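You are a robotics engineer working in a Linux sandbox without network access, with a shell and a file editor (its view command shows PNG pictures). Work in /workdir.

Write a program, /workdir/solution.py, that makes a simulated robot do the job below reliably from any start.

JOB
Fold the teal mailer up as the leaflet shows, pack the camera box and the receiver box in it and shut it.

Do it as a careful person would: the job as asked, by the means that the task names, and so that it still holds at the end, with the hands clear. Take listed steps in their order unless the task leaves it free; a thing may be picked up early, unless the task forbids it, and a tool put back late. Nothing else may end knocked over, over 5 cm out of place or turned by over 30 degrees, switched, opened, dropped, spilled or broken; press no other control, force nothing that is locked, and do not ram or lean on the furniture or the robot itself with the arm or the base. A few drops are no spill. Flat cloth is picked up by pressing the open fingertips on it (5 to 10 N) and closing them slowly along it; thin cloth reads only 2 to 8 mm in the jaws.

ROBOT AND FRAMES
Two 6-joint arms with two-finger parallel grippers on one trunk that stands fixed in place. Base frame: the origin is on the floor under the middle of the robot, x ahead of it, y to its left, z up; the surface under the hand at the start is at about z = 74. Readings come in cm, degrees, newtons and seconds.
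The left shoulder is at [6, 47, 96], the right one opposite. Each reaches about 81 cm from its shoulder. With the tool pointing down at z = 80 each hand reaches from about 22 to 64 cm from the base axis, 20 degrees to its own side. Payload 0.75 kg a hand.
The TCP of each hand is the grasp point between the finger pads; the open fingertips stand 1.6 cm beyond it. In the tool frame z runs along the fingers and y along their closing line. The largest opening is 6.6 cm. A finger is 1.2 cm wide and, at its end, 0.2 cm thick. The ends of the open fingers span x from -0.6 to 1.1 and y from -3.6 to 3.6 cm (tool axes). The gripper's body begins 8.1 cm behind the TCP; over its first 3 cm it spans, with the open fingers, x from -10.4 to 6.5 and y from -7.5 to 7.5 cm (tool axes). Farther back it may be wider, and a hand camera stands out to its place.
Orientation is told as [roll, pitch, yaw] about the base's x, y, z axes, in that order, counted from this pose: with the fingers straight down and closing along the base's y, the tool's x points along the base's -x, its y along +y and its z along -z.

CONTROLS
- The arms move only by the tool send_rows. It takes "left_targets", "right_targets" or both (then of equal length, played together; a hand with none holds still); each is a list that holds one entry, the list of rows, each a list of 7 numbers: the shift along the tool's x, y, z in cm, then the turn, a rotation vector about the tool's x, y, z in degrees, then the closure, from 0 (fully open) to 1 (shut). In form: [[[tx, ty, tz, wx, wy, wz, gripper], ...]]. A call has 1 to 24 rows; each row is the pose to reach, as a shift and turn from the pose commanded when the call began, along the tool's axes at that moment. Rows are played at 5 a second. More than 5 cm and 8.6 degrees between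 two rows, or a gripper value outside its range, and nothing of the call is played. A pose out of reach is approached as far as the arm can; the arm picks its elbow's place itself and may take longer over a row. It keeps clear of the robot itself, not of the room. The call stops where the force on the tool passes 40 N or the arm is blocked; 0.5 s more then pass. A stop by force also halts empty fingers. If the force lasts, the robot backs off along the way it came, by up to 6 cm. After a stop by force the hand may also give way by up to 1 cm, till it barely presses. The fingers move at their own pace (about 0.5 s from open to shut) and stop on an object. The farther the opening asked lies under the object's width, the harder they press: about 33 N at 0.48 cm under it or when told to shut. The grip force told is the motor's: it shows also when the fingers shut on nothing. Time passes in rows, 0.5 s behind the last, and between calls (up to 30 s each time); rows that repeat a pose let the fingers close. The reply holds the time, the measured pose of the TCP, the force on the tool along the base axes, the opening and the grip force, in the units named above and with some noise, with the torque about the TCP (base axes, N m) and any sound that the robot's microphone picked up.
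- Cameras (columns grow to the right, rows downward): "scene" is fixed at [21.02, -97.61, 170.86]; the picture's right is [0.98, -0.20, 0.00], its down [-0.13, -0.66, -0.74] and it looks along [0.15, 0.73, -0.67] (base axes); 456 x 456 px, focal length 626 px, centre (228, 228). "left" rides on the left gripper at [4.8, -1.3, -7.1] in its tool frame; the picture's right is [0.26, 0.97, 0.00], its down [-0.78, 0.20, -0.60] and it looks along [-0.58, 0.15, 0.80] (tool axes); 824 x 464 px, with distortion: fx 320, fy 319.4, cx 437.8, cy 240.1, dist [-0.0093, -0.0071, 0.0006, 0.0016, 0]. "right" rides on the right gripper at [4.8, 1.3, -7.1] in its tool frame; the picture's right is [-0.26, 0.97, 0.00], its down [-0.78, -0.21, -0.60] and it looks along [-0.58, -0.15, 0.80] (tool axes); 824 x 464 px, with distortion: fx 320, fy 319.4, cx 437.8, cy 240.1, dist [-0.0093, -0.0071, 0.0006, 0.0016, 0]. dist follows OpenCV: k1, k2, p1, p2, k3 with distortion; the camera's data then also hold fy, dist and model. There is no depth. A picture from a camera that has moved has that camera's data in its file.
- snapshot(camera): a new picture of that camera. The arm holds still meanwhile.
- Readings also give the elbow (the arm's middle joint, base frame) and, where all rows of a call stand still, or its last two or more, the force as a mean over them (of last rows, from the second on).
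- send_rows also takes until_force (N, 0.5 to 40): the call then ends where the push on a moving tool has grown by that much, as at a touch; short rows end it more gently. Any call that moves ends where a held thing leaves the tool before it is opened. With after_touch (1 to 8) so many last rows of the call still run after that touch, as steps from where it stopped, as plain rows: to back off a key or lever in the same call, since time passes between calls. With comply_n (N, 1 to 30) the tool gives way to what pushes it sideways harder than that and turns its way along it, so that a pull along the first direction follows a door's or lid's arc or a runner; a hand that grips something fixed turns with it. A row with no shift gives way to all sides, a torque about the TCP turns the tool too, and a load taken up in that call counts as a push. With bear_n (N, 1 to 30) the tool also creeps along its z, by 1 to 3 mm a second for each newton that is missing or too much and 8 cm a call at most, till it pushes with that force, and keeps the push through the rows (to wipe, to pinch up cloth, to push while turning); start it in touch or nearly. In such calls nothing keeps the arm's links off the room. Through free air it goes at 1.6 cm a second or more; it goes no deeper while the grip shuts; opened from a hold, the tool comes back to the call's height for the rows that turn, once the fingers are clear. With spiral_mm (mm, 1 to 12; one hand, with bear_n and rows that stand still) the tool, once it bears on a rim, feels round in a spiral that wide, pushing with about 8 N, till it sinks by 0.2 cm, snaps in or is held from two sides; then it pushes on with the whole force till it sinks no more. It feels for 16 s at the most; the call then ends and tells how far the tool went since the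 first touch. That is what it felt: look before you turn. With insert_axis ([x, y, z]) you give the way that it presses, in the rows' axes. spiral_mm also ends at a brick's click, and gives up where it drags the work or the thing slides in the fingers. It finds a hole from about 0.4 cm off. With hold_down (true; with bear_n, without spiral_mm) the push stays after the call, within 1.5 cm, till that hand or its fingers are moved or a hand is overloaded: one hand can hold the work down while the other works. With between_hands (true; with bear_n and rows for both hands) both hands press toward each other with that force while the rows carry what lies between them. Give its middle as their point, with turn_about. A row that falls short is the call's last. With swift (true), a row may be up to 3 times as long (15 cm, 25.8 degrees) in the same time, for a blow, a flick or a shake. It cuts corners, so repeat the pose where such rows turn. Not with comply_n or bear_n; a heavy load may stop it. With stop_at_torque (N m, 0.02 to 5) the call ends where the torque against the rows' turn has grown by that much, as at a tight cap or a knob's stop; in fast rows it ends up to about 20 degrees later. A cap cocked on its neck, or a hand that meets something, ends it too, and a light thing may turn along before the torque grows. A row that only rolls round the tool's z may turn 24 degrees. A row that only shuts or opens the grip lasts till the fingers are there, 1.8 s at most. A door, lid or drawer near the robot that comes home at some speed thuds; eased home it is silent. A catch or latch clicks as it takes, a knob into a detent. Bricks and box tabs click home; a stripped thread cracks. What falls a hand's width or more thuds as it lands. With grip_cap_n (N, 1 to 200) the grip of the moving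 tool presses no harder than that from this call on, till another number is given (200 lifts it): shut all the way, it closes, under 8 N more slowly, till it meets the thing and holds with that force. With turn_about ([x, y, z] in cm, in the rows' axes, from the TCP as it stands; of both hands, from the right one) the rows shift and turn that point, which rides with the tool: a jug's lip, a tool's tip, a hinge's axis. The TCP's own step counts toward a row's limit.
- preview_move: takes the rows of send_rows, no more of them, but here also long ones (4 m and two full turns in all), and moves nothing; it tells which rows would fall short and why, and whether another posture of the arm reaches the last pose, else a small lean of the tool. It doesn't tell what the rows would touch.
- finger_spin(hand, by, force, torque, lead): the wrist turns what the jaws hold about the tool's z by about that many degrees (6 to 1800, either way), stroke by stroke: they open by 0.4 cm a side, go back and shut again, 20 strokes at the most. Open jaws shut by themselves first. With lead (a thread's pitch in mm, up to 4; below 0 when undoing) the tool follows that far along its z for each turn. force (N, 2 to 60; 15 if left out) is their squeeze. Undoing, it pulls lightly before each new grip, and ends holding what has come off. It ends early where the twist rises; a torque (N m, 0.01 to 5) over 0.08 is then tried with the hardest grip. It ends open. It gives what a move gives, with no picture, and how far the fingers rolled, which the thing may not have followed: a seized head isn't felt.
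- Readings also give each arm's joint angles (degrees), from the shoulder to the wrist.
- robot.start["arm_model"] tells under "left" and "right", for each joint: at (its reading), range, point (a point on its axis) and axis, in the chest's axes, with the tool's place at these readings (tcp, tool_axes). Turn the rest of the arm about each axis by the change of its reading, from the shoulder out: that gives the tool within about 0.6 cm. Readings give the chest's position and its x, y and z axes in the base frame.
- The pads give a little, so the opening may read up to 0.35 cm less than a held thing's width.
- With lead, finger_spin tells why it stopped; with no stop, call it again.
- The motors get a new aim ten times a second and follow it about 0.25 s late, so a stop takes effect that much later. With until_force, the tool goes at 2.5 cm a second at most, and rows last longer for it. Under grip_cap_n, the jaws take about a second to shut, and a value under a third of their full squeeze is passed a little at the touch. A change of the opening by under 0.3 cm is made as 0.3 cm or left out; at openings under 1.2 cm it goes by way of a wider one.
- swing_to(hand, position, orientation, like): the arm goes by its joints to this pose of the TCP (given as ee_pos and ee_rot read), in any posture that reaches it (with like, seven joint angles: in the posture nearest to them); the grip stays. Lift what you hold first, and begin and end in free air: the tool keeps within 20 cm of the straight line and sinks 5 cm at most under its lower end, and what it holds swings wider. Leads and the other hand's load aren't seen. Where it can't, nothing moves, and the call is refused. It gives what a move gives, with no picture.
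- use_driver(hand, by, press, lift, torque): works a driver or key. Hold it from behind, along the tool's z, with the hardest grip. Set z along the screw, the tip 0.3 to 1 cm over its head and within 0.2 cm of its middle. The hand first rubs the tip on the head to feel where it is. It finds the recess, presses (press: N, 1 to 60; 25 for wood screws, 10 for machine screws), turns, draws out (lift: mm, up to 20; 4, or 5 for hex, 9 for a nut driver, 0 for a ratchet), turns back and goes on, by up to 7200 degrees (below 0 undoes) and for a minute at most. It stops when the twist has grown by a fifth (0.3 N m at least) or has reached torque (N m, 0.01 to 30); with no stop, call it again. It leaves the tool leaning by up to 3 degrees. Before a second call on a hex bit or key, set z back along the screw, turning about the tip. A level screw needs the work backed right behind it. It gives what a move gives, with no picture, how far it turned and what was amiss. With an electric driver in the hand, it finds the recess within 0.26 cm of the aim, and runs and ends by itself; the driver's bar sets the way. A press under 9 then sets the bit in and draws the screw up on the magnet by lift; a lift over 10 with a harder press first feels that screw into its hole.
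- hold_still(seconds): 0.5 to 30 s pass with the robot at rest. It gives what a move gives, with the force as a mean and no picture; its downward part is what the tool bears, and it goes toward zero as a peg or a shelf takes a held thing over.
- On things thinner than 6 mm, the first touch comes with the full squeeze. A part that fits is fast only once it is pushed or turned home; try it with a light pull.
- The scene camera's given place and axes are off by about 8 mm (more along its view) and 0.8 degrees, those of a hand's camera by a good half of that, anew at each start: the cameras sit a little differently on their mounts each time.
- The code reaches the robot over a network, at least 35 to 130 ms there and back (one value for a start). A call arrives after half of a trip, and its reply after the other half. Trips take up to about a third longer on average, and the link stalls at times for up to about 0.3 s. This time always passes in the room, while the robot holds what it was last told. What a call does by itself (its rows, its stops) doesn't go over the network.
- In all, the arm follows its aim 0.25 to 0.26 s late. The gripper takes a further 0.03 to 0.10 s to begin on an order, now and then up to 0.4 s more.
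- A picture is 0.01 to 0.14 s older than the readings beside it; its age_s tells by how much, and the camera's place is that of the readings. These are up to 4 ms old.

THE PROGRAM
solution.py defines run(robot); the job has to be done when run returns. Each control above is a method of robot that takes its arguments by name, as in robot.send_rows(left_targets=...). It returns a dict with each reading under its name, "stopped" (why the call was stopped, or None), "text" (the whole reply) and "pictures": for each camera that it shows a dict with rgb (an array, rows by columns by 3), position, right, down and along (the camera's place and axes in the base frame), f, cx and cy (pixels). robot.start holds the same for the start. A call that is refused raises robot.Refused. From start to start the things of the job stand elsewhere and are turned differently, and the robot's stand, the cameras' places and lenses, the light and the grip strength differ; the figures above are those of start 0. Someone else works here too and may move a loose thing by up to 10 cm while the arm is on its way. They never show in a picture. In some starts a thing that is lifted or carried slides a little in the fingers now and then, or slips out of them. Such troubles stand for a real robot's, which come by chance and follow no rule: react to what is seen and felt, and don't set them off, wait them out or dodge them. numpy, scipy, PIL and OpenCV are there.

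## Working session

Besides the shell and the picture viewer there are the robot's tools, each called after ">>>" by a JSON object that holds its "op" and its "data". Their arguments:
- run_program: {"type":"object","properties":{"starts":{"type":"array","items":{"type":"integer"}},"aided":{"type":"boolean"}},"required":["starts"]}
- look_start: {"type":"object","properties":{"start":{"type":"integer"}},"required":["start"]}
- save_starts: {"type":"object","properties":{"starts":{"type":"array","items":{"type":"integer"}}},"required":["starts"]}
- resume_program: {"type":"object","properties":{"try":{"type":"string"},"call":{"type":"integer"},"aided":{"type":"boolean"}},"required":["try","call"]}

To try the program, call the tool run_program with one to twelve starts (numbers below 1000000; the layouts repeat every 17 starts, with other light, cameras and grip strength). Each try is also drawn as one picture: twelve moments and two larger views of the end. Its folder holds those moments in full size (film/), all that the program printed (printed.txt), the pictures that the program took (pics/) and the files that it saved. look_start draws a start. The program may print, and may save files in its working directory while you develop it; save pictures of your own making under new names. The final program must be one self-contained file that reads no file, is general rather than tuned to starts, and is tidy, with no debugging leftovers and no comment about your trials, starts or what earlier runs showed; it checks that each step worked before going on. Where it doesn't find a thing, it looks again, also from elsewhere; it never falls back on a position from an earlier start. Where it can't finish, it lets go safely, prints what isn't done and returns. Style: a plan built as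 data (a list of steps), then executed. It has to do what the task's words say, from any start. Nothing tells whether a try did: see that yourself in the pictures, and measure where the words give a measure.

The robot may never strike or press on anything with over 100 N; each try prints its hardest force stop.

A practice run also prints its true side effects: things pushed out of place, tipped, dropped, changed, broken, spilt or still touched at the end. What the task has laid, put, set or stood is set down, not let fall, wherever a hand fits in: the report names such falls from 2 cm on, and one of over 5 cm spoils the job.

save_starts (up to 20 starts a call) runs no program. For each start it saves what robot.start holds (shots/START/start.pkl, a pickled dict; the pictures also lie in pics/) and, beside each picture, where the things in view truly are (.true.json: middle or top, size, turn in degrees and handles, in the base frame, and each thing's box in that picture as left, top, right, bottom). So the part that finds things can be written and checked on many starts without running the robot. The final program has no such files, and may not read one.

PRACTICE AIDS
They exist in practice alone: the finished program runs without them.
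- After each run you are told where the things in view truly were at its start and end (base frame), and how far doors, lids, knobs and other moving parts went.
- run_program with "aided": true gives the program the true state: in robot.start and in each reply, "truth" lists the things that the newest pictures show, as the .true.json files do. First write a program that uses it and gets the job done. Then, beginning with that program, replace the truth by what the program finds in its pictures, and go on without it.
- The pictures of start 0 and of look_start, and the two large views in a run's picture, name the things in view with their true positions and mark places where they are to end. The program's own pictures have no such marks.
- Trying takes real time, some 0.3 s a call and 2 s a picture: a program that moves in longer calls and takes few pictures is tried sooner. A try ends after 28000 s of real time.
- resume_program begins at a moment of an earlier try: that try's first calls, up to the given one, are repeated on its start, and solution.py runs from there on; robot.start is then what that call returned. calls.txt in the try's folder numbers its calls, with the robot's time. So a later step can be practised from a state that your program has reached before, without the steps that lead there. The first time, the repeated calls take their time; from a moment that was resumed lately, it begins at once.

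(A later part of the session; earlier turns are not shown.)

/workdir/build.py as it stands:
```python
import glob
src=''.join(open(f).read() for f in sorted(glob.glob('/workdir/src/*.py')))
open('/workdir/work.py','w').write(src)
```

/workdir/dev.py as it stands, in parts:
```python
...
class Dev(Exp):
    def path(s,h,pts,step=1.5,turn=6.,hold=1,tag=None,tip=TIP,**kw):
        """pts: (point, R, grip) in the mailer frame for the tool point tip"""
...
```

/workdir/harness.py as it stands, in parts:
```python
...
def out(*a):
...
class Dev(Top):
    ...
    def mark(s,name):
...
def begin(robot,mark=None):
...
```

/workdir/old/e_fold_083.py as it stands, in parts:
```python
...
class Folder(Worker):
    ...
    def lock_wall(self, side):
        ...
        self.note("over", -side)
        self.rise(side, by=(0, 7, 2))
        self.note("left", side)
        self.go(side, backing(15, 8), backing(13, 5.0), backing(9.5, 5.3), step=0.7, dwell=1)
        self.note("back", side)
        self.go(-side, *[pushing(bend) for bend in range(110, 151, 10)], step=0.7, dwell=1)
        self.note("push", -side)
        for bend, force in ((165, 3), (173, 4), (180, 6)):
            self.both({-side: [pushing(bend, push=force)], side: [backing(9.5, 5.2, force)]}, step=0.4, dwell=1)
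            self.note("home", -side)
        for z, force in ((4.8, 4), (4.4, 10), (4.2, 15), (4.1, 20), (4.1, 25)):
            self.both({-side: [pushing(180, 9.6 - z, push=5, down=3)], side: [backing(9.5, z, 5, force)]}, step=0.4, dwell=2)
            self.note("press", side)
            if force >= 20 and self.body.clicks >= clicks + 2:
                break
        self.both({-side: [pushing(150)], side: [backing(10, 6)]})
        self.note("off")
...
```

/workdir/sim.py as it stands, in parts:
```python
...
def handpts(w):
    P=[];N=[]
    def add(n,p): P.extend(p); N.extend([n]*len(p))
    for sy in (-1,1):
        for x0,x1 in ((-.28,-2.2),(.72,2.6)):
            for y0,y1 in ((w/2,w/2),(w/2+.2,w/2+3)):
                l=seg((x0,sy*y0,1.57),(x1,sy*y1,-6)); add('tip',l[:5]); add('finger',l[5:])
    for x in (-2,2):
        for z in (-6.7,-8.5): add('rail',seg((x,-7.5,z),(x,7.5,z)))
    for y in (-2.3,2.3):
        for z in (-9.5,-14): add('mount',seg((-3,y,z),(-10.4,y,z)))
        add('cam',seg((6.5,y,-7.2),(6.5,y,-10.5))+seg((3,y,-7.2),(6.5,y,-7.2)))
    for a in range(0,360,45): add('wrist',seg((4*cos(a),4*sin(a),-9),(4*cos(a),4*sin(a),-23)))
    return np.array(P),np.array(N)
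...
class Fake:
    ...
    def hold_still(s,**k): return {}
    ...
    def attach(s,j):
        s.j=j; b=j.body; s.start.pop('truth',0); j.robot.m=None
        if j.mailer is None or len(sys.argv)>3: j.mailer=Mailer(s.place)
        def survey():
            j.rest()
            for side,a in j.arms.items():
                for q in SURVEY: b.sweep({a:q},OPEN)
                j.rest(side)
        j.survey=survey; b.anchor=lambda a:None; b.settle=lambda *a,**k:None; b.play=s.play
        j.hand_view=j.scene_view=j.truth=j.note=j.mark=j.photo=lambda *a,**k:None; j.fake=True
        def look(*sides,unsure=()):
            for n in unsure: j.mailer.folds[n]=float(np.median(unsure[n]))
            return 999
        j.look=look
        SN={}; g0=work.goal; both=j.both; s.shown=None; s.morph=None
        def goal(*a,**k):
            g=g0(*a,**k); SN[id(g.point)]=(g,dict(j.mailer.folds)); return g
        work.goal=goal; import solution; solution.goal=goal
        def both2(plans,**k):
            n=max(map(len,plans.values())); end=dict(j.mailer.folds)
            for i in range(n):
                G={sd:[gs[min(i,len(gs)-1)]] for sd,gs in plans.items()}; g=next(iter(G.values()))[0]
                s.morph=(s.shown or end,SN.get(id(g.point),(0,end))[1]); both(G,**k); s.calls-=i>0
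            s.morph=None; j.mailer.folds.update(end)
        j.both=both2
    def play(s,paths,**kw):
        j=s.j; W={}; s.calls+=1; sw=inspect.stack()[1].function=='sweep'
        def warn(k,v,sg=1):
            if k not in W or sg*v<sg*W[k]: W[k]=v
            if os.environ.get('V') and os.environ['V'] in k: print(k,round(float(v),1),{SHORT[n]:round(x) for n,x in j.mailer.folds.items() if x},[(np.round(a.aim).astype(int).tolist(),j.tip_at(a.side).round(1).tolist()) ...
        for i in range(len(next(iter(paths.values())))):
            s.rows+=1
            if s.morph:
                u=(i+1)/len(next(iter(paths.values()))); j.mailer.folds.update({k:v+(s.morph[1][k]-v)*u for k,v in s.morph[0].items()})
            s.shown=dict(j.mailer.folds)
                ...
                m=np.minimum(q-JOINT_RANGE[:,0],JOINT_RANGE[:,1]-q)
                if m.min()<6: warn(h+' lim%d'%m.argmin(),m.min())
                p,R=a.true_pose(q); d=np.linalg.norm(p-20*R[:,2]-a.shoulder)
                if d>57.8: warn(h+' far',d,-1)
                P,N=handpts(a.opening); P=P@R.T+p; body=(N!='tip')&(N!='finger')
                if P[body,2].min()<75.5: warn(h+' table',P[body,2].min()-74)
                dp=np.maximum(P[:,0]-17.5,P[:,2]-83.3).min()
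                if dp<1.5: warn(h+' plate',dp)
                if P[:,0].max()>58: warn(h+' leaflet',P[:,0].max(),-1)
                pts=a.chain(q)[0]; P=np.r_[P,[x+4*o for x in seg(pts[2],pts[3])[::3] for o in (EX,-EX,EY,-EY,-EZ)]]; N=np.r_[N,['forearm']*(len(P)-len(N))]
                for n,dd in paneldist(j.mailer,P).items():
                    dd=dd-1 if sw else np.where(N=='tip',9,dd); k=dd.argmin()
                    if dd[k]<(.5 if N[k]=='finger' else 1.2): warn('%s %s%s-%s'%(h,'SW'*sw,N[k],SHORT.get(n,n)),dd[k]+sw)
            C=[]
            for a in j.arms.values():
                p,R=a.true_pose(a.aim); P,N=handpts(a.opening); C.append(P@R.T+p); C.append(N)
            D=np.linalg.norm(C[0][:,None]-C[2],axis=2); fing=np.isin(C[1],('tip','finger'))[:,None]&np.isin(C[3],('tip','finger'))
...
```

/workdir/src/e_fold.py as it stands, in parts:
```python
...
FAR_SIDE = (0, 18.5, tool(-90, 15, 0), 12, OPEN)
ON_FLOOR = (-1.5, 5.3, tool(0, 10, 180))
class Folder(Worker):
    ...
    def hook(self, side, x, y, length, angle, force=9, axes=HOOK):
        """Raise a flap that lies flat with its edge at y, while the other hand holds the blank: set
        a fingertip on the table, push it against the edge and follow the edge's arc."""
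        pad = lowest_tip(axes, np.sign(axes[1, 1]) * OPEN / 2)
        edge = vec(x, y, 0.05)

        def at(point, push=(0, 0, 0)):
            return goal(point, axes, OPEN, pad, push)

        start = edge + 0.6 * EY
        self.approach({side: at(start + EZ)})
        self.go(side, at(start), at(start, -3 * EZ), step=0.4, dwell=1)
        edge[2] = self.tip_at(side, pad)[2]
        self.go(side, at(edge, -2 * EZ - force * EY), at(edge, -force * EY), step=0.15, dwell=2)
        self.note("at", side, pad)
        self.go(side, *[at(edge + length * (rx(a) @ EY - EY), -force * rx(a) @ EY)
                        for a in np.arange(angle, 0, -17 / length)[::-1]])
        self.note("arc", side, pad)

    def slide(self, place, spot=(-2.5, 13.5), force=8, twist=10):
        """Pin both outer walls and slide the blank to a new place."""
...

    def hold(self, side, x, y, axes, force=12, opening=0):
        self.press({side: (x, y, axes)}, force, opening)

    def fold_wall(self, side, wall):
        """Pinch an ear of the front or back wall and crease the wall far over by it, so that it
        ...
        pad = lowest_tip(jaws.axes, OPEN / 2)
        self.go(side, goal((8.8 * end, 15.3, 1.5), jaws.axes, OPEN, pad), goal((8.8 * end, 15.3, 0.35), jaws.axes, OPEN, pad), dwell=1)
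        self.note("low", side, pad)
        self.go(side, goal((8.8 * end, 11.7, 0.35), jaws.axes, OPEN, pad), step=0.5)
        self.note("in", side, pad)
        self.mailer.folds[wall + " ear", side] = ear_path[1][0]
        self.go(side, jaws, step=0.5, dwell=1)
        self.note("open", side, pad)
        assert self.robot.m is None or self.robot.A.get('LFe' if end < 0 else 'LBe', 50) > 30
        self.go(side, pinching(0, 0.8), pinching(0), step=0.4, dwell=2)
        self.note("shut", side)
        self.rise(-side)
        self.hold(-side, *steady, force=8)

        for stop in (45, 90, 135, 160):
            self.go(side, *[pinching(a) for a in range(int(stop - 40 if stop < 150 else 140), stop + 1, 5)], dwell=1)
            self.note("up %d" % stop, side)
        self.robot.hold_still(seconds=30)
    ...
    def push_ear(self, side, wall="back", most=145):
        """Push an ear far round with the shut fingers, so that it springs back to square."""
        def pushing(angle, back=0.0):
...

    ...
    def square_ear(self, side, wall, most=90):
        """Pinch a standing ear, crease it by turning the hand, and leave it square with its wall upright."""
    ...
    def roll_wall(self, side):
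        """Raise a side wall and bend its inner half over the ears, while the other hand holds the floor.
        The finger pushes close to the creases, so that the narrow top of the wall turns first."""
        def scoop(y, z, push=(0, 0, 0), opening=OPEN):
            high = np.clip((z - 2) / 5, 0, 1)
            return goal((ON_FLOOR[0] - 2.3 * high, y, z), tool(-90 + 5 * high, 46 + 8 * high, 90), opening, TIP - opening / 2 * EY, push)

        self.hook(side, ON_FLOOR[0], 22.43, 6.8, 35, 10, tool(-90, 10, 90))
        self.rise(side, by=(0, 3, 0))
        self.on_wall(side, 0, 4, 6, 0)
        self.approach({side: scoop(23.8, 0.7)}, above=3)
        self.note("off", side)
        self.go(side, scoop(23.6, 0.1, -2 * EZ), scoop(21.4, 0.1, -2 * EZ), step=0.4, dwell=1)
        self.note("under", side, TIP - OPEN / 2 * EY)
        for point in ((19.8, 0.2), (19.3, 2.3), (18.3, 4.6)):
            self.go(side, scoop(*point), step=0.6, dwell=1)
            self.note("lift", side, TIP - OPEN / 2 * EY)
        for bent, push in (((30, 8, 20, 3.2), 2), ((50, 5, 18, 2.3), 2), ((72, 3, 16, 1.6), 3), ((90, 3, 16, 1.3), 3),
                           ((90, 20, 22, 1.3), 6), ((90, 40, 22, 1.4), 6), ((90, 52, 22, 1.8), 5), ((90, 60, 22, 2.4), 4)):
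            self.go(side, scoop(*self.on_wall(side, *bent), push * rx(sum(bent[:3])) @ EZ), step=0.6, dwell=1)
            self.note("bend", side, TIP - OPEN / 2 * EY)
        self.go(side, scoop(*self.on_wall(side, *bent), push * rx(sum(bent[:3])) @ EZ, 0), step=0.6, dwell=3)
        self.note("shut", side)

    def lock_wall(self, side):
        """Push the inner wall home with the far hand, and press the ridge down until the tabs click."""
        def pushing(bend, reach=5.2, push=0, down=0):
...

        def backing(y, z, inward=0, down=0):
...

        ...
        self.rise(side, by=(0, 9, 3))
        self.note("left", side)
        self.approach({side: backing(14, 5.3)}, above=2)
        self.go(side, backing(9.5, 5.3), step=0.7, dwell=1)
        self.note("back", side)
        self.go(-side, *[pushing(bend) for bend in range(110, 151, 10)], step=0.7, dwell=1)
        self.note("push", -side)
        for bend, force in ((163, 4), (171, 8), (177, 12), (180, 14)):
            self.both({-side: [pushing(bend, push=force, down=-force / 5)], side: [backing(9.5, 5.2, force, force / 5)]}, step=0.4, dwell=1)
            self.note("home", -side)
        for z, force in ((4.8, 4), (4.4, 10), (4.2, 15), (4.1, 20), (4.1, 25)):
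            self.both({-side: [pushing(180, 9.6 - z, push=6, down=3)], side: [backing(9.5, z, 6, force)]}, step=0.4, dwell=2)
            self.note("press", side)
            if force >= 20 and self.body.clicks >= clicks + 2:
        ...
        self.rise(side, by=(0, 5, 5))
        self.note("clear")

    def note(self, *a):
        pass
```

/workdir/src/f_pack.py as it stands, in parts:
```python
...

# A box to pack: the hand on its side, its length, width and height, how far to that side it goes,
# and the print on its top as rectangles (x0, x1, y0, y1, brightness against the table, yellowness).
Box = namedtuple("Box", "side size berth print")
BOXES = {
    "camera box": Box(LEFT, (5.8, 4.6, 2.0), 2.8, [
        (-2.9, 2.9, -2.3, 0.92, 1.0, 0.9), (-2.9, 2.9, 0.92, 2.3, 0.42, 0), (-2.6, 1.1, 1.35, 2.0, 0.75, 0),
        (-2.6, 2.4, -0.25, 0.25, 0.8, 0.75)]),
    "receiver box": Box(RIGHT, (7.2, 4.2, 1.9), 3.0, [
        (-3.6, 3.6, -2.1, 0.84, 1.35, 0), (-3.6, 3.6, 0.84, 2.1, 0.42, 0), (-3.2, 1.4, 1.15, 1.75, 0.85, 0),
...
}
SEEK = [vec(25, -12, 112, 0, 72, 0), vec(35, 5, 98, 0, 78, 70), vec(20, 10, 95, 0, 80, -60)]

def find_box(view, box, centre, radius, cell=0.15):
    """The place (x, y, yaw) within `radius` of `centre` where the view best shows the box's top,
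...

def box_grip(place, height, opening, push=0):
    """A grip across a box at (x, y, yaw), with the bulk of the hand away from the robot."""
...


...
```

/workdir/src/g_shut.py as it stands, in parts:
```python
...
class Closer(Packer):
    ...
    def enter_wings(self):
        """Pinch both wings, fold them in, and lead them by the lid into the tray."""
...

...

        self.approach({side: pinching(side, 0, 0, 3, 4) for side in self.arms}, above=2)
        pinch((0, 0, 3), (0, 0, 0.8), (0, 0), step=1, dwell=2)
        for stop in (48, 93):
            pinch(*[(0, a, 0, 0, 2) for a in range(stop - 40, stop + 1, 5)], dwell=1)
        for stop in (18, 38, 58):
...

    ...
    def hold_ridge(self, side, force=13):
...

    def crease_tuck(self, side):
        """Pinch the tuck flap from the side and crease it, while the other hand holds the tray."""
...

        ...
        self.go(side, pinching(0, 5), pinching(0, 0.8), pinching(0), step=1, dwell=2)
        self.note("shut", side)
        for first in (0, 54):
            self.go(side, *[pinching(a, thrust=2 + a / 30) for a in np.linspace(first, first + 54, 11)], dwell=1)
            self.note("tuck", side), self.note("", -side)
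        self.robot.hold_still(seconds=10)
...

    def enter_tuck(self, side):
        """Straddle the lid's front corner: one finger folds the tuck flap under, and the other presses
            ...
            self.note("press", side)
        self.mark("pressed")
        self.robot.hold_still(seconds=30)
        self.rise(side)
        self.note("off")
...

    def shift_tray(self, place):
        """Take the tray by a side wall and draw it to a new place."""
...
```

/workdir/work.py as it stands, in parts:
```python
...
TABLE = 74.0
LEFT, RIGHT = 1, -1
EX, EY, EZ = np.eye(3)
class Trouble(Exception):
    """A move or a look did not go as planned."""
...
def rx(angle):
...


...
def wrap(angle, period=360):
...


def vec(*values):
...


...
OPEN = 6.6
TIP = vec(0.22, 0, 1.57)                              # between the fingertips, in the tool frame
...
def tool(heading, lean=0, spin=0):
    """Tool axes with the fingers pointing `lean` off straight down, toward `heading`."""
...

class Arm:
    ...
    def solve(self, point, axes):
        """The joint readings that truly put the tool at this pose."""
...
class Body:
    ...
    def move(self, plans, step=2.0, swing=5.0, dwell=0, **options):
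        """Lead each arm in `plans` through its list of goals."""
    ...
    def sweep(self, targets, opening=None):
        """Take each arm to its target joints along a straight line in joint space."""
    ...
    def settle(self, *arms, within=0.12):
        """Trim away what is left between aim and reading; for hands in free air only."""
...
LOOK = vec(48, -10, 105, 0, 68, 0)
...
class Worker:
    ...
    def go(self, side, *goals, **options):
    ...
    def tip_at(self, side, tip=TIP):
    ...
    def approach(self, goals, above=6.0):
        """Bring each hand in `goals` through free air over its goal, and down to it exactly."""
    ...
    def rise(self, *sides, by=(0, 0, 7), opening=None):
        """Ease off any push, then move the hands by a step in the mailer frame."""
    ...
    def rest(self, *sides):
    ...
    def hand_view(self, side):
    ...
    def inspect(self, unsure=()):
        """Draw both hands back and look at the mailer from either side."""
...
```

View /workdir/pics/rect.png

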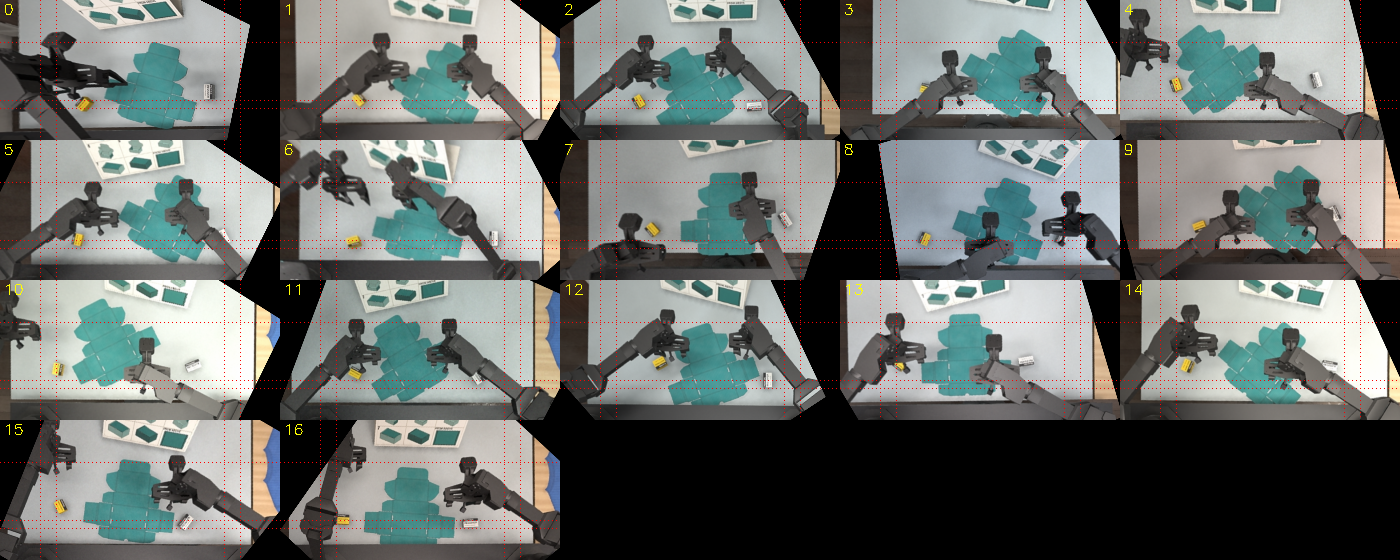

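```bash
cd /workdir && cp -r src old/src_094 && python3 - <<'E'
import re
def sub(f,a,b,n=1):
    s=open(f).read(); assert a in s,(f,a); open(f,'w').write(s.replace(a,b) if n==0 else s.replace(a,b,n))
f='src/f_pack.py'; s=open(f).read()
s=s[:s.index('def box_grip')]
s=s.replace('''SEEK = [vec(25, -12, 112, 0, 72, 0), vec(35, 5, 98, 0, 78, 70), vec(20, 10, 95, 0, 80, -60)]''','''SEEK = [(27, 32, 0), (30, 44, 50), (29, 22, -40), (38, 36, 0)]
PARKING = (36, 43, 0)
IN_TRAY = tool(0, 12, 180)''')
s=s.replace('''# A box to pack: the hand on its side, its length, width and height, how far to that side it goes,
# and the print''','''# A box to pack: the hand on its side, its length, width and height, how far to that side it goes,
# the share of its print that must be seen, and the print''').replace('"side size berth print"','"side size berth sure print"').replace('2.0), 2.8, [','2.0), 2.8, 0.36, [').replace('1.9), 3.0, [','1.9), 3.0, 0.5, [')
s+='''def box_grip(place, height, opening=None, push=0):
    """A grip across a box at (x, y, yaw), with the bulk of the hand away from the robot."""
    return goal((*place[:2], TABLE + height), tool(180 + wrap(place[2], 180), 12, 180), opening, push=-push * EZ)


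class Packer(Folder):

    def hover(self, box, place, height):
        arm, over = self.arms[box.side], box_grip(place, height)
        self.body.sweep({arm: arm.solve(over.point - over.axes @ TIP, over.axes)}, OPEN)

    def see_box(self, box, centre, radius):
        """The box's place as its hand's camera shows it, or None."""
        self.robot.hold_still(seconds=0.5)
        place, share = find_box(self.hand_view(box.side), box, centre, radius, 0.2)
        self.note("box %s %.2f" % (place.round(1), share))
        return place if share > box.sure else None

    def find(self, box):
        mirror = vec(1, box.side, box.side)
        for spot in SEEK:
            self.hover(box, mirror * spot, 22)
            place = self.see_box(box, mirror * (35, 30, 0), 26)
            if place is not None:
                return place
        raise Trouble("a box is not in sight")

    def check_hold(self, box):
        if abs(self.arms[box.side].width - box.size[1]) > 0.45:
            raise Trouble("a box is not in the jaws")

    def pick(self, box, place):
        arm = self.arms[box.side]
        for _ in range(4):
            self.hover(box, place, 9)
            expected, place = place, self.see_box(box, place, 11)
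            if place is None:
                place = self.find(box)
            elif np.linalg.norm((place - expected)[:2]) < 1.5:
                break
        else:
            raise Trouble("a box does not stay where it was seen")
        self.body.move({arm: [box_grip(place, 3)]}, dwell=1)
        self.body.settle(arm)
        self.body.move({arm: [box_grip(place, 0.45), box_grip(place, 0.45, box.size[1] - 0.6)]}, step=1, dwell=4)
        self.note("grip", box.side)
        self.check_hold(box)
        self.body.move({arm: [box_grip(place, 2.5)]})

    def park(self, name):
        """Set a box down out of the way of the folding, unless it lies there already."""
        box = BOXES[name]
        arm, place = self.arms[box.side], self.find(box)
        if box.side * place[1] < PARKING[1] - 5:
            self.pick(box, place)
            place = vec(1, box.side, 1) * PARKING
            self.body.move({arm: [box_grip(place, 2.5)]}, dwell=1)
            self.check_hold(box)
            self.body.move({arm: [box_grip(place, 0.45, push=2)]}, step=0.7, dwell=1)
            self.body.move({arm: [box_grip(place, 0.45, OPEN)]}, dwell=3)
            self.body.move({arm: [box_grip(place, 8)]})
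        self.rest(box.side)

    def lies_in_tray(self, box):
        self.approach({box.side: goal((-2.5, box.berth, 12), IN_TRAY, OPEN)}, above=0)
        place = self.see_box(box, self.mailer.place, 9)
        self.go(box.side, goal((-4, 22, 13), IN_TRAY))
        return place is not None

    def pack(self, name):
        box = BOXES[name]
        side, arm = box.side, self.arms[box.side]

        def berth(x, height, opening=None, push=0):
            return goal((x, box.berth, height), IN_TRAY, opening, push=-push * EZ)

        self.pick(box, self.find(box))
        self.rise(side, by=(0, 0, 8))
        self.approach({side: goal((-2, 26, 10), IN_TRAY)}, above=1)
        self.go(side, berth(-1, 10), berth(0.2, 8), dwell=1)
        self.body.settle(arm)
        self.check_hold(box)
        self.go(side, berth(0.2, 2), berth(0.2, 0.75, push=2), step=0.7, dwell=1)
        self.note("down", side)
        self.go(side, berth(0.2, 0.75, box.size[1] + 0.8), dwell=3)
        self.go(side, berth(0, 4), berth(-1.5, 10))
        if not self.lies_in_tray(box):
            raise Trouble("the %s is not seen in the tray" % name)
        self.rest(side)
'''
open(f,'w').write(s)
f='src/e_fold.py'
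sub(f,'''        assert self.robot.m is None or self.robot.A.get('LFe' if end < 0 else 'LBe', 50) > 30
''','')
sub(f,'''        self.note("shut", side)
        self.rise(-side)
        self.hold(-side, *steady''','''        self.note("shut", side)
        self.check_pinch(side)
        self.rise(-side)
        self.hold(-side, *steady''')
sub(f,'''    def hold(self, side''','''    def check_pinch(self, *sides):
        if any(self.arms[side].width < 0.08 for side in sides):
            raise Trouble("the fingers missed the card")

    def hold(self, side''')
sub(f,'''        self.note("shut", side)
        if most > 90:''','''        self.note("shut", side)
        self.check_pinch(side)
        if most > 90:''')
sub(f,"-force * rx(a) @ EY)\n","-force * (1 - max(a - 25, 0) / 80) * rx(a) @ EY)\n")
sub(f,"6.8, 35, 10,","6.8, 48, 10,")
sub(f,'''        self.note("under", side, TIP - OPEN / 2 * EY)
''','''        self.note("under", side, TIP - OPEN / 2 * EY)
        if self.tip_at(side, TIP - OPEN / 2 * EY)[1] > 22:
            raise Trouble("the finger did not get under the side wall")
''')
sub(f,"pushing(bend, push=force, down=-force / 5)], side: [backing(9.5, 5.2, force, force / 5)]","pushing(bend, push=force)], side: [backing(9.5, 5.2, force)]")
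sub(f,'''        self.note("clear")
''','''        self.note("clear")
        if self.body.clicks < clicks + 2:
            raise Trouble("the side wall's tabs did not click")
''')
f='src/g_shut.py'
sub(f,'''        self.mark("pressed")
        self.robot.hold_still(seconds=30)
''','''        self.robot.hold_still(seconds=5)
''')
sub(f,'''step=1, dwell=2)
        for stop in (48''','''step=1, dwell=2)
        self.check_pinch(LEFT, RIGHT)
        for stop in (48''')
sub(f,'''        self.note("shut", side)
        for first''','''        self.note("shut", side)
        self.check_pinch(side)
        for first''')
open('src/h_plan.py','w').write('''

# ----------------------------------------------------------------------------------- the plan

class Job(Closer):

    def lay(self, place, spot, twist):
        self.inspect()
        self.slide(place, spot, twist=twist)
        self.inspect()

    def raise_wall(self, wall):
        self.fold_wall(LEFT, wall)
        ears = {(wall + " ear", side): range(-40, 40, 5) for side in self.arms}
        self.inspect({wall: range(60, 110, 5), **ears})
        self.mailer.folds[wall] = {"back": 82, "front": 90}[wall]

    def fold_ears(self, side):
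        self.mailer.folds.update(front=88, back=82)
        self.hold(-side, *FAR_SIDE)
        self.square_ear(side, "front", 143)
        self.rest(side)
        self.push_ear(side)
        self.square_ear(side, "back")
        self.rest(side)
        self.rise(-side, by=(0, 0, 10))
        self.rest(-side)
        self.inspect()

    def close_side(self, side):
        self.mailer.folds.update(front=88, back=84)
        self.hold(-side, *ON_FLOOR)
        self.roll_wall(side)
        self.lock_wall(side)
        self.mailer.folds.update({(name, side): 90 for name in ("outer", "top", "inner", "front ear", "back ear")})
        self.inspect()

    def place_tray(self, place):
        self.mailer.folds.update(front=89, back=89)
        self.shift_tray(place)
        self.inspect()

    def fold_wings(self):
        self.inspect()
        self.enter_wings()
        self.inspect()

    def fold_tuck(self):
        self.mailer.folds["lid"] = 40
        self.hold_ridge(LEFT)
        self.crease_tuck(RIGHT)
        self.rise(RIGHT, by=(-2, 8, 6))
        self.body.sweep({self.arms[RIGHT]: LOOK}, OPEN)
        self.mailer.folds.update(lid=44, tuck=56)
        self.look(RIGHT)

    def shut_lid(self):
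        self.enter_tuck(RIGHT)
        self.inspect()


Step = namedtuple("Step", "what action arguments", defaults=((),))
PLAN = [
    Step("find the flat mailer", Job.survey),
    Step("set the camera box aside", Job.park, ["camera box"]),
    Step("set the receiver box aside", Job.park, ["receiver box"]),
    Step("lay the mailer square", Job.lay, [(30, 0, 0), (0, 13.5), 10]),
    Step("fold the back wall up", Job.raise_wall, ["back"]),
    Step("slide the mailer out", Job.lay, [(41, 0, 0), (-2.5, 13.5), 55]),
    Step("fold the front wall up", Job.raise_wall, ["front"]),
    Step("slide the mailer back", Job.lay, [(37.5, 0, 0), (-2.5, 13.5), 55]),
    Step("fold the left ears in", Job.fold_ears, [LEFT]),
    Step("fold the right ears in", Job.fold_ears, [RIGHT]),
    Step("roll the left wall over its ears", Job.close_side, [LEFT]),
    Step("roll the right wall over its ears", Job.close_side, [RIGHT]),
    Step("set the tray square", Job.place_tray, [(40, 0, 0)]),
    Step("pack the camera box", Job.pack, ["camera box"]),
    Step("pack the receiver box", Job.pack, ["receiver box"]),
    Step("fold the lid's wings in", Job.fold_wings),
    Step("fold the tuck flap", Job.fold_tuck),
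    Step("shut the lid", Job.shut_lid),
]
''')
E
cat >> harness.py <<'E'
def steps(j,first=0,last=99):
    for i,st in list(enumerate(PLAN))[first:last+1]:
        out('##',i,st.what); getattr(j,st.action.__name__)(*st.arguments); j.mark('s%d'%i)
E
cat > solution.py <<'E'
import sys; sys.path.insert(0,'/workdir')
from harness import *
@guarded
def run(robot):
    j=begin(robot); steps(j)
E
python3 - <<'E'
s=open('/workdir/sim.py').read()
s=s.replace("        j.look=look\n","""        j.look=look
        BX=[float(x) for x in os.environ.get('BX','33,28,40').split(',')]; seen={}
        def see_box(box,centre,radius):
            return vec(*centre[:2],0) if radius<10 else vec(1,box.side,box.side)*(PARKING if j.mailer.folds['back'] else BX)
        j.see_box=see_box; j.check_hold=j.check_pinch=lambda *a:None
""")
s=s.replace("j=s.j; W={}; s.calls+=1;","j=s.j; j.body.clicks+=1; W={}; s.calls+=1;")
s=s.replace("                if P[:,0].max()>58","""                for sy in (-1,1):
                    db=np.maximum(np.hypot(P[:,0]-37,P[:,1]-42*sy)-8,P[:,2]-76).min()
                    if db<1.5 and not any(f.function in('park','pack') for f in inspect.stack()[:8]): warn(h+' box',db)
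                if P[:,0].max()>58""")
open('/workdir/sim.py','w').write(s)
E
python3 build.py && time python3 sim.py
```

```text
fold_wall:841 raise_wall:1249 {l finger-LBe: 0.3, l table: 1.3, l finger-LFe: 0.5, l cam-Lw: 1.0}
fold_wall:845 raise_wall:1249 {l finger-LBe: 0.3, l table: 1.3}
inspect:711 raise_wall:1251 run:5 {l SWtip-Lw: 1.1}
fold_wall:827 raise_wall:1249 {l jump: 24.1}
fold_wall:847 raise_wall:1249 {l table: 1.3}
slide:798 lay:1245 run:5 {l mount-Lid: -0.1, l mount-Lw: -0.1, r mount-Lid: -0.1, r mount-Rw: -0.1}
square_ear:894 fold_ears:1257 {l finger-F: 0.4, r finger-F: 0.4}
square_ear:897 fold_ears:1257 {l finger-F: 0.4, r finger-F: 0.4}
push_ear:871 fold_ears:1259 {l finger-LFe: 0.3, l rail-F: 1.0, r finger-RFe: 0.3, r rail-F: 1.0}
push_ear:876 fold_ears:1259 {l finger-LFe: 0.5, r finger-RFe: 0.5}
square_ear:889 fold_ears:1260 run:5 {l SWtip-LFe: 1.6, r SWtip-RFe: 1.6}
square_ear:898 fold_ears:1260 {l finger-LFe: 0.4, r finger-RFe: 0.4}
roll_wall:918 close_side:1269 run:5 {l SWtip-Li: 2.1, l box: 1.4, r SWtip-Ri: 2.1, r box: 1.4}
roll_wall:920 close_side:1269 {l box: 1.5, r box: 1.5}
roll_wall:931 close_side:1269 {hands tip/rail: 2.0, hands rail/tip: 2.0}
rise:686 lock_wall:945 close_side:1270 {r rail-Li: 0.5, l rail-Ri: 0.5}
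lock_wall:947 close_side:1270 {hands rail/rail: 1.4}
lock_wall:954 close_side:1270 {r cam-Lid: 1.0, l cam-Lid: 1.0}
lock_wall:957 close_side:1270 run:5 {r cam-Lid: 0.9, hands finger/rail: 0.8, hands tip/finger: 0.6, l cam-Lid: 0.9, hands rail/finger: 0.8, hands finger/tip: 0.6}
lock_wall:960 close_side:1270 run:5 {r cam-Lid: 0.8, hands finger/rail: 0.9, hands tip/finger: 0.5, l cam-Lid: 0.8, hands rail/finger: 0.9, hands finger/tip: 0.5}
lock_wall:964 close_side:1270 run:5 {r cam-Lid: 0.8, hands finger/rail: 0.6, hands tip/finger: 0.5, l cam-Lid: 0.8, hands rail/finger: 0.6, hands finger/tip: 0.5}
lock_wall:965 close_side:1270 run:5 {r cam-Lid: 0.9, l cam-Lid: 0.9}
rise:686 lock_wall:967 close_side:1270 {r cam-Lid: 0.9, l cam-Lid: 0.9}
pack:1106 run:5 {l cam-Lid: 1.2, r cam-Lid: 1.2}
pack:1108 run:5 {l cam-Lid: 1.2, r cam-Lid: 1.2}
pinch:1142 enter_wings:1146 fold_wings:1281 {r finger-Rw: 0.3}
pinch:1142 enter_wings:1149 fold_wings:1281 {r finger-Rw: 0.4, hands rail/rail: 1.3}
pinch:1142 enter_wings:1151 fold_wings:1281 {r finger-Rw: 0.4, hands rail/rail: 1.3}
pinch:1142 enter_wings:1153 fold_wings:1281 {r finger-Rw: 0.4, hands rail/rail: 1.6, r mount-T: 1.2}
pinch:1142 enter_wings:1154 fold_wings:1281 {hands rail/rail: 1.7}
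pinch:1142 enter_wings:1155 fold_wings:1281 {hands rail/rail: 1.7}
rise:686 enter_wings:1156 fold_wings:1281 {hands rail/rail: 1.9}
hold_ridge:1168 fold_tuck:1286 run:5 {l SWtip-Lid: 0.8, l SWtip-T: 1.7, l SWtip-Lw: 0.9}
crease_tuck:1179 fold_tuck:1287 run:5 {r SWtip-T: 2.1}
calls 327 rows 3237
real	0m49.691s
user	0m45.399s
sys	0m4.163s
```

```bash
cd /workdir && cat > solution.py <<'E'
import sys; sys.path.insert(0,'/workdir')
from harness import *
@guarded
def run(robot):
    j=begin(robot); steps(j,0,7)
E
V="l mount-Lid" python3 sim.py | head -30; grep -n "slid\|look" runs/066_start6/out.txt runs/068_start6/out.txt | cut -c1-220
```

```text
l mount-Lid 0.0 {'F': 90, 'B': 82, 'LFe': -2, 'LBe': -2, 'RFe': -2, 'RBe': -2} [([46, 40, 90, 0, 50, -9], [1.0, 13.5, 0.3]), ([46, 40, 90, 0, 50, -9], [1.0, 13.5, 0.3])]
l mount-Lid -0.1 {'F': 90, 'B': 82, 'LFe': -2, 'LBe': -2, 'RFe': -2, 'RBe': -2} [([46, 40, 90, 0, 50, -9], [0.7, 13.5, 0.3]), ([46, 40, 90, 0, 50, -9], [1.0, 13.5, 0.3])]
l mount-Lid -0.1 {'F': 90, 'B': 82, 'LFe': -2, 'LBe': -2, 'RFe': -2, 'RBe': -2} [([46, 40, 91, 0, 50, -9], [0.5, 13.5, 0.3]), ([46, 40, 90, 0, 50, -9], [0.7, 13.5, 0.3])]
l mount-Lid -0.1 {'F': 90, 'B': 82, 'LFe': -2, 'LBe': -2, 'RFe': -2, 'RBe': -2} [([47, 39, 92, 0, 49, -8], [0.0, 13.5, 0.3]), ([46, 40, 91, 0, 50, -9], [0.5, 13.5, 0.3])]
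l mount-Lid 0.0 {'F': 90, 'B': 82, 'LFe': -2, 'LBe': -2, 'RFe': -2, 'RBe': -2} [([47, 39, 93, 0, 49, -8], [-0.5, 13.5, 0.3]), ([47, 39, 92, 0, 49, -8], [0.0, 13.5, 0.3])]
l mount-Lid 0.1 {'F': 90, 'B': 82, 'LFe': -2, 'LBe': -2, 'RFe': -2, 'RBe': -2} [([48, 38, 94, 0, 48, -7], [-1.0, 13.5, 0.3]), ([47, 39, 93, 0, 49, -8], [-0.5, 13.5, 0.3])]
l mount-Lid 0.6 {'F': 90, 'B': 82, 'LFe': -2, 'LBe': -2, 'RFe': -2, 'RBe': -2} [([48, 38, 95, 0, 48, -7], [-1.5, 13.5, 0.3]), ([48, 38, 94, 0, 48, -7], [-1.0, 13.5, 0.3])]
l mount-Lid 1.1 {'F': 90, 'B': 82, 'LFe': -2, 'LBe': -2, 'RFe': -2, 'RBe': -2} [([49, 37, 96, 0, 47, -6], [-2.0, 13.5, 0.3]), ([48, 38, 95, 0, 48, -7], [-1.5, 13.5, 0.3])]
fold_wall:841 raise_wall:1249 {l finger-LBe: 0.3, l table: 1.3, l finger-LFe: 0.5, l cam-Lw: 1.0}
fold_wall:845 raise_wall:1249 {l finger-LBe: 0.3, l table: 1.3}
inspect:711 raise_wall:1251 run:5 {l SWtip-Lw: 1.1}
fold_wall:827 raise_wall:1249 {l jump: 24.1}
fold_wall:847 raise_wall:1249 {l table: 1.3}
slide:798 lay:1245 run:5 {l mount-Lid: -0.1, l mount-Lw: -0.1, r mount-Lid: -0.1, r mount-Rw: -0.1}
calls 106 rows 1073
runs/066_start6/out.txt:1:58 look [30.8 -0.2 -3.2] d [-0.5 -0.1 -0.2] n 338  0.2s
runs/066_start6/out.txt:16:95 look [30.5  0.2 -1.8] d [-0.5 -0.1  0.2] n 266 B=82/90 LBe=-36/-35 RBe=-2/-1 0.4s
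runs/066_start6/out.txt:18:101 slid l tip[-2.6 13.6  0.4] e[-0.1  0.1  0.1] F[-9  4 12] w0.00/21 Rt=1 LFe=1 Lt=1 LBe=-34 M=(41.3,0.0,74.1,0.0,0)
runs/066_start6/out.txt:19:101 slid r tip[-2.6 13.8  0.2] e[-0.1  0.3 -0.1] F[-9  4 12] w0.00/22 
runs/066_start6/out.txt:20:106 look [40.8 -0.1 -0.3] d [-0.5 -0.1 -0.3] n 430 B=80/90 LBe=-35/-34 RBe=-2/-1 0.2s
runs/066_start6/out.txt:35:144 look [40.8  0.3 -0.1] d [-0.6 -0.1 -0.1] n 439 F=72/95 B=82/80 LFe=-4/-3 LBe=-37/-36 RFe=-7/-18 RBe=-2/-1 0.4s
runs/068_start6/out.txt:1:151 slid l tip[-2.8 13.6  0.4] e[-0.3  0.1  0.1] F[ 8 -3  7] w0.00/21 Lo=0 F=89 LBe=-37 M=(38.1,0.1,74.2,0.0,0)
runs/068_start6/out.txt:2:151 slid r tip[-2.9 13.6  0.3] e[-0.4  0.1 -0. ] F[ 8 -4  7] w0.00/22 
runs/068_start6/out.txt:3:156 look [37.4 -0.  -0.7] d [-0.6 -0.1 -0.7] n 456 F=88/89 B=81/80 LFe=-2/-3 LBe=-38/-37 RFe=-16/-18 RBe=-1/-1 0.2s
runs/068_start6/out.txt:27:236 look [37.1  0.1  0.5] d [-0.6 -0.1 -0.5] n 455 F=79/88 B=80/81 LFe=88/85 LBe=87/86 RFe=87/82 RBe=89/84 0.2s
```

```bash
cd /workdir && cat > solution.py <<'E'
import sys; sys.path.insert(0,'/workdir')
from harness import *
@guarded
def run(robot):
    j=begin(robot); steps(j)
E
cat > sm.sh <<'E'
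#!/bin/bash
# summary of the last N runs: marks, looks, stops
for d in $(ls -d /workdir/runs/* | tail -${1:-1}); do echo "=== $d"; grep -E "${2:-MARK|EXC|STOP|look|RETRY}" $d/out.txt | sed 's/\[ */[/g; s/  */ /g' | cut -c1-${3:-200}; done
E
chmod +x sm.sh
```

```text
(no output)
```

>>> {"op": "run_program", "data": {"starts": [0,4,12], "aided": true}}

```text
start 0: the program ran to its end; ended at 645 s after 312 calls; force stops 1, the hardest at 40 N; side effects: parcel is still touched; picture: runs/095_start0/film.png
truly, at the start (base frame, cm): teal mailer middle [32.1, -4.8, 74.1], turned -106.0 degrees; camera box middle [30.7, 27.0, 75.0], turned -41.0 degrees; teal mailer inside top [32.5, -5.0, 74.3], turned -106.0 degrees; receiver box middle [35.9, -34.8, 74.9], turned 179.0 degrees; teal mailer left outer wall middle [35.6, 7.2, 74.1], turned to -0.0 degrees (shut 90.0, open 0.0); teal mailer left wall top middle [36.6, 10.5, 74.1], turned to 0.0 degrees (shut 90.0, open 0.0); teal mailer left inner wall middle [37.5, 13.8, 74.1], turned to 0.0 degrees (shut 90.0, open 0.0); teal mailer left front ear middle [27.0, 8.6, 74.1], turned to -0.0 degrees (shut 90.0, open 0.0); teal mailer left back ear middle [43.7, 3.8, 74.1], turned to 0.0 degrees (shut 90.0, open 0.0); teal mailer front wall middle [23.7, -2.4, 74.1], turned to 0.0 degrees (shut 90.0, open 0.0); teal mailer back wall middle [40.6, -7.3, 74.1], turned to -0.0 degrees (shut 90.0, open 0.0); teal mailer left lid wing middle [51.8, 0.4, 74.1], turned to 0.0 degrees (shut 90.0, open 0.0); teal mailer lid middle [48.9, -9.7, 74.1], turned to -0.0 degrees (shut 90.0, open 0.0); teal mailer right back ear middle [37.3, -18.3, 74.1], turned to 0.0 degrees (shut 90.0, open 0.0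); teal mailer right inner wall middle [26.7, -23.5, 74.1], turned to 0.0 degrees (shut 90.0, open 0.0); teal mailer right wall top middle [27.7, -20.2, 74.1], turned to 0.0 degrees (shut 90.0, open 0.0)
truly, at the end (base frame, cm): teal mailer middle [37.2, -0.2, 74.1], turned -89.0 degrees; teal mailer inside top [37.6, -0.1, 74.3], turned -89.0 degrees; receiver box middle [35.9, -43.3, 74.9], turned -180.0 degrees; teal mailer left inner wall middle [37.0, 19.2, 74.6], turned to 9.0 degrees (shut 90.0, open 0.0); teal mailer right front ear middle [34.0, -9.5, 77.3], turned to 83.8 degrees (shut 90.0, open 0.0); teal mailer right back ear middle [40.8, -9.3, 77.4], turned to 85.4 degrees (shut 90.0, open 0.0); teal mailer front wall middle [31.4, -0.2, 77.3], turned to 86.4 degrees (shut 90.0, open 0.0); teal mailer left wall top middle [37.0, 15.8, 74.2], turned to -1.6 degrees (shut 90.0, open 0.0); teal mailer right outer wall middle [37.4, -12.7, 74.2], turned to 0.5 degrees (shut 90.0, open 0.0); teal mailer back wall middle [43.2, -0.1, 77.3], turned to 83.6 degrees (shut 90.0, open 0.0); teal mailer left outer wall middle [37.1, 12.3, 74.2], turned to 0.2 degrees (shut 90.0, open 0.0); teal mailer right wall top middle [37.4, -16.1, 74.2], turned to -0.3 degrees (shut 90.0, open 0.0); teal mailer left front ear middle [33.7, 9.1, 77.3], turned to 84.1 degrees (shut 90.0, open 0.0); teal mailer left back ear middle [40.6, 9.1, 77.4], turned to 85.2 degrees (shut 90.0, open 0.0); teal mailer right lid wing middle [44.3, -10.6, 85.9], turned to 0.1 degrees (shut 90.0, open 0.0); teal mailer right inner wall middle [37.5, -19.6, 74.2], turned to 0.4 degrees (shut 90.0, open 0.0)
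truly, parts that move: teal mailer left outer wall turns from 90 (shut) to 0 (open) degrees: -0 at the start, -0.3 to 3.6 on the way, 0.2 at the end; teal mailer left wall top turns from 90 (shut) to 0 (open) degrees: 0 at the start, -1.6 to 14.4 on the way, -1.6 at the end; teal mailer left inner wall turns from 90 (shut) to 0 (open) degrees: 0 at the start, 0 to 30.1 on the way, 9 at the end; teal mailer left front ear turns from 90 (shut) to 0 (open) degrees: -0 at the start, -47.6 to 142.2 on the way, 84.1 at the end; teal mailer left back ear turns from 90 (shut) to 0 (open) degrees: 0 at the start, -76.8 to 144.4 on the way, 85.2 at the end; teal mailer front wall turns from 90 (shut) to 0 (open) degrees: 0 at the start, 0 to 150.5 on the way, 86.4 at the end; teal mailer back wall turns from 90 (shut) to 0 (open) degrees: -0 at the start, -0 to 142.1 on the way, 83.6 at the end; teal mailer left lid wing turns from 90 (shut) to 0 (open) degrees: 0 at the start, 0 to 0.1 on the way, 0 at the end

start 4: the program ran to its end; ended at 609 s after 280 calls; force stops 1, the hardest at 44 N; side effects: parcel is still touched; picture: runs/095_start4/film.png
truly, at the start (base frame, cm): teal mailer middle [39.2, 18.1, 74.1], turned -53.0 degrees; camera box middle [36.1, 41.1, 75.0], turned 19.0 degrees; teal mailer inside top [39.6, 18.3, 74.3], turned -53.0 degrees; receiver box middle [38.5, -27.2, 74.9], turned 18.0 degrees; teal mailer right front ear middle [39.3, 3.7, 74.1], turned to -0.0 degrees (shut 90.0, open 0.0); teal mailer left back ear middle [39.2, 32.5, 74.1], turned to 0.0 degrees (shut 90.0, open 0.0); teal mailer left lid wing middle [46.8, 37.0, 74.1], turned to 0.0 degrees (shut 90.0, open 0.0); teal mailer front wall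 middle [32.3, 12.7, 74.1], turned to 0.0 degrees (shut 90.0, open 0.0); teal mailer left wall top middle [29.5, 30.8, 74.1], turned to 0.0 degrees (shut 90.0, open 0.0); teal mailer left outer wall middle [31.7, 28.0, 74.1], turned to -0.0 degrees (shut 90.0, open 0.0); teal mailer left inner wall middle [27.5, 33.5, 74.1], turned to 0.0 degrees (shut 90.0, open 0.0); teal mailer lid middle [53.1, 28.6, 74.1], turned to -0.0 degrees (shut 90.0, open 0.0); teal mailer back wall middle [46.2, 23.4, 74.1], turned to -0.0 degrees (shut 90.0, open 0.0); teal mailer right outer wall middle [46.8, 8.1, 74.1], turned to -0.0 degrees (shut 90.0, open 0.0); teal mailer right wall top middle [48.9, 5.3, 74.1], turned to 0.0 degrees (shut 90.0, open 0.0); teal mailer tuck flap middle [59.7, 33.7, 74.1], turned to -0.0 degrees (shut 90.0, open 0.0)
truly, at the end (base frame, cm): teal mailer middle [37.1, -0.4, 74.1], turned -88.0 degrees; teal mailer inside top [37.5, -0.4, 74.3], turned -88.0 degrees; receiver box middle [35.3, -43.5, 74.9], turned 2.0 degrees; teal mailer right front ear middle [34.2, -9.8, 77.2], turned to 82.8 degrees (shut 90.0, open 0.0); teal mailer left inner wall middle [36.5, 19.0, 74.5], turned to -1.5 degrees (shut 90.0, open 0.0); teal mailer right back ear middle [40.9, -9.5, 77.4], turned to 84.3 degrees (shut 90.0, open 0.0); teal mailer front wall middle [31.4, -0.6, 77.3], turned to 88.0 degrees (shut 90.0, open 0.0); teal mailer right outer wall middle [37.5, -12.9, 74.2], turned to 0.2 degrees (shut 90.0, open 0.0); teal mailer left wall top middle [36.6, 15.5, 74.2], turned to 6.8 degrees (shut 90.0, open 0.0); teal mailer back wall middle [43.1, -0.2, 77.3], turned to 83.6 degrees (shut 90.0, open 0.0); teal mailer right wall top middle [37.7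, -16.4, 74.2], turned to -0.0 degrees (shut 90.0, open 0.0); teal mailer left outer wall middle [36.7, 12.1, 74.1], turned to 0.0 degrees (shut 90.0, open 0.0); teal mailer lid middle [44.1, -0.2, 85.9], turned to -0.0 degrees (shut 90.0, open 0.0); teal mailer left front ear middle [33.5, 8.7, 77.3], turned to 84.0 degrees (shut 90.0, open 0.0); teal mailer right lid wing middle [44.4, -10.7, 85.9], turned to 0.1 degrees (shut 90.0, open 0.0); teal mailer right inner wall middle [37.8, -19.8, 74.2], turned to 0.4 degrees (shut 90.0, open 0.0)
truly, parts that move: teal mailer right front ear turns from 90 (shut) to 0 (open) degrees: -0 at the start, -37.2 to 140.9 on the way, 82.8 at the end; teal mailer left back ear turns from 90 (shut) to 0 (open) degrees: 0 at the start, -75.7 to 144.1 on the way, 85.1 at the end; teal mailer left lid wing turns from 90 (shut) to 0 (open) degrees: 0 at the start, 0 to 0.1 on the way, 0 at the end; teal mailer front wall turns from 90 (shut) to 0 (open) degrees: 0 at the start, 0 to 150.5 on the way, 88 at the end; teal mailer left wall top turns from 90 (shut) to 0 (open) degrees: 0 at the start, -0.7 to 26.5 on the way, 6.8 at the end; teal mailer left outer wall turns from 90 (shut) to 0 (open) degrees: -0 at the start, -0.6 to 3.5 on the way, 0 at the end; teal mailer left inner wall turns from 90 (shut) to 0 (open) degrees: 0 at the start, -1.6 to 15 on the way, -1.5 at the end; teal mailer lid turns from 90 (shut) to 0 (open) degrees: -0 at the start, -0 to -0 on the way, -0 at the end

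start 12: the program ran to its end; ended at 644 s after 303 calls; force stops 1, the hardest at 44 N; side effects: parcel is still touched; picture: runs/095_start12/film.png
truly, at the start (base frame, cm): teal mailer middle [31.2, -6.6, 74.1], turned -70.0 degrees; camera box middle [39.5, 19.8, 75.0], turned 120.0 degrees; teal mailer inside top [31.6, -6.5, 74.3], turned -70.0 degrees; receiver box middle [31.6, -33.2, 74.9], turned 1.0 degrees; teal mailer left back ear middle [35.5, 7.2, 74.1], turned to 0.0 degrees (shut 90.0, open 0.0); teal mailer left outer wall middle [27.0, 5.2, 74.1], turned to -0.0 degrees (shut 90.0, open 0.0); teal mailer left lid wing middle [44.1, 9.2, 74.1], turned to 0.0 degrees (shut 90.0, open 0.0); teal mailer left wall top middle [25.8, 8.5, 74.1], turned to 0.0 degrees (shut 90.0, open 0.0); teal mailer back wall middle [39.5, -3.6, 74.1], turned to -0.0 degrees (shut 90.0, open 0.0); teal mailer left inner wall middle [24.7, 11.7, 74.1], turned to 0.0 degrees (shut 90.0, open 0.0); teal mailer lid middle [47.7, -0.7, 74.1], turned to -0.0 degrees (shut 90.0, open 0.0); teal mailer right wall top middle [36.6, -21.6, 74.1], turned to 0.0 degrees (shut 90.0, open 0.0); teal mailer right inner wall middle [37.8, -24.9, 74.1], turned to 0.0 degrees (shut 90.0, open 0.0); teal mailer right outer wall middle [35.5, -18.4, 74.1], turned to -0.0 degrees (shut 90.0, open 0.0); teal mailer left front ear middle [19.2, 1.3, 74.1], turned to -0.0 degrees (shut 90.0, open 0.0); teal mailer right front ear middle [27.0, -20.3, 74.1], turned to -0.0 degrees (shut 90.0, open 0.0)
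truly, at the end (base frame, cm): teal mailer middle [37.7, -0.1, 74.1], turned -89.0 degrees; camera box middle [36.8, 42.9, 75.0], turned 180.0 degrees; teal mailer inside top [38.1, -0.1, 74.3], turned -89.0 degrees; receiver box middle [36.3, -43.3, 74.9], turned -1.0 degrees; teal mailer right front ear middle [34.6, -9.6, 77.3], turned to 80.1 degrees (shut 90.0, open 0.0); teal mailer left inner wall middle [37.3, 19.3, 74.9], turned to 11.6 degrees (shut 90.0, open 0.0); teal mailer right back ear middle [41.4, -9.3, 77.4], turned to 83.3 degrees (shut 90.0, open 0.0); teal mailer front wall middle [31.9, -0.2, 77.3], turned to 87.0 degrees (shut 90.0, open 0.0); teal mailer right outer wall middle [38.0, -12.6, 74.2], turned to 0.4 degrees (shut 90.0, open 0.0); teal mailer left wall top middle [37.3, 15.9, 74.2], turned to 1.7 degrees (shut 90.0, open 0.0); teal mailer back wall middle [43.7, 0.1, 77.3], turned to 83.7 degrees (shut 90.0, open 0.0); teal mailer right wall top middle [38.1, -16.0, 74.2], turned to -0.2 degrees (shut 90.0, open 0.0); teal mailer left outer wall middle [37.4, 12.4, 74.1], turned to 0.0 degrees (shut 90.0, open 0.0); teal mailer left front ear middle [34.2, 9.1, 77.3], turned to 84.3 degrees (shut 90.0, open 0.0); teal mailer right lid wing middle [44.9, -10.4, 85.9], turned to 0.1 degrees (shut 90.0, open 0.0); teal mailer lid middle [44.7, 0.1, 85.9], turned to -0.0 degrees (shut 90.0, open 0.0)
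truly, parts that move: teal mailer left back ear turns from 90 (shut) to 0 (open) degrees: 0 at the start, -76.9 to 144.7 on the way, 85.5 at the end; teal mailer left outer wall turns from 90 (shut) to 0 (open) degrees: -0 at the start, -1 to 3.8 on the way, 0 at the end; teal mailer left lid wing turns from 90 (shut) to 0 (open) degrees: 0 at the start, 0 to 0.1 on the way, 0.1 at the end; teal mailer left wall top turns from 90 (shut) to 0 (open) degrees: 0 at the start, -0.6 to 15.1 on the way, 1.7 at the end; teal mailer back wall turns from 90 (shut) to 0 (open) degrees: -0 at the start, -0 to 142.6 on the way, 83.7 at the end; teal mailer left inner wall turns from 90 (shut) to 0 (open) degrees: 0 at the start, 0 to 31.8 on the way, 11.6 at the end; teal mailer lid turns from 90 (shut) to 0 (open) degrees: -0 at the start, -0 to 0.1 on the way, -0 at the end; teal mailer right wall top turns from 90 (shut) to 0 (open) degrees: 0 at the start, -0.6 to 4.2 on the way, -0.2 at the end
```

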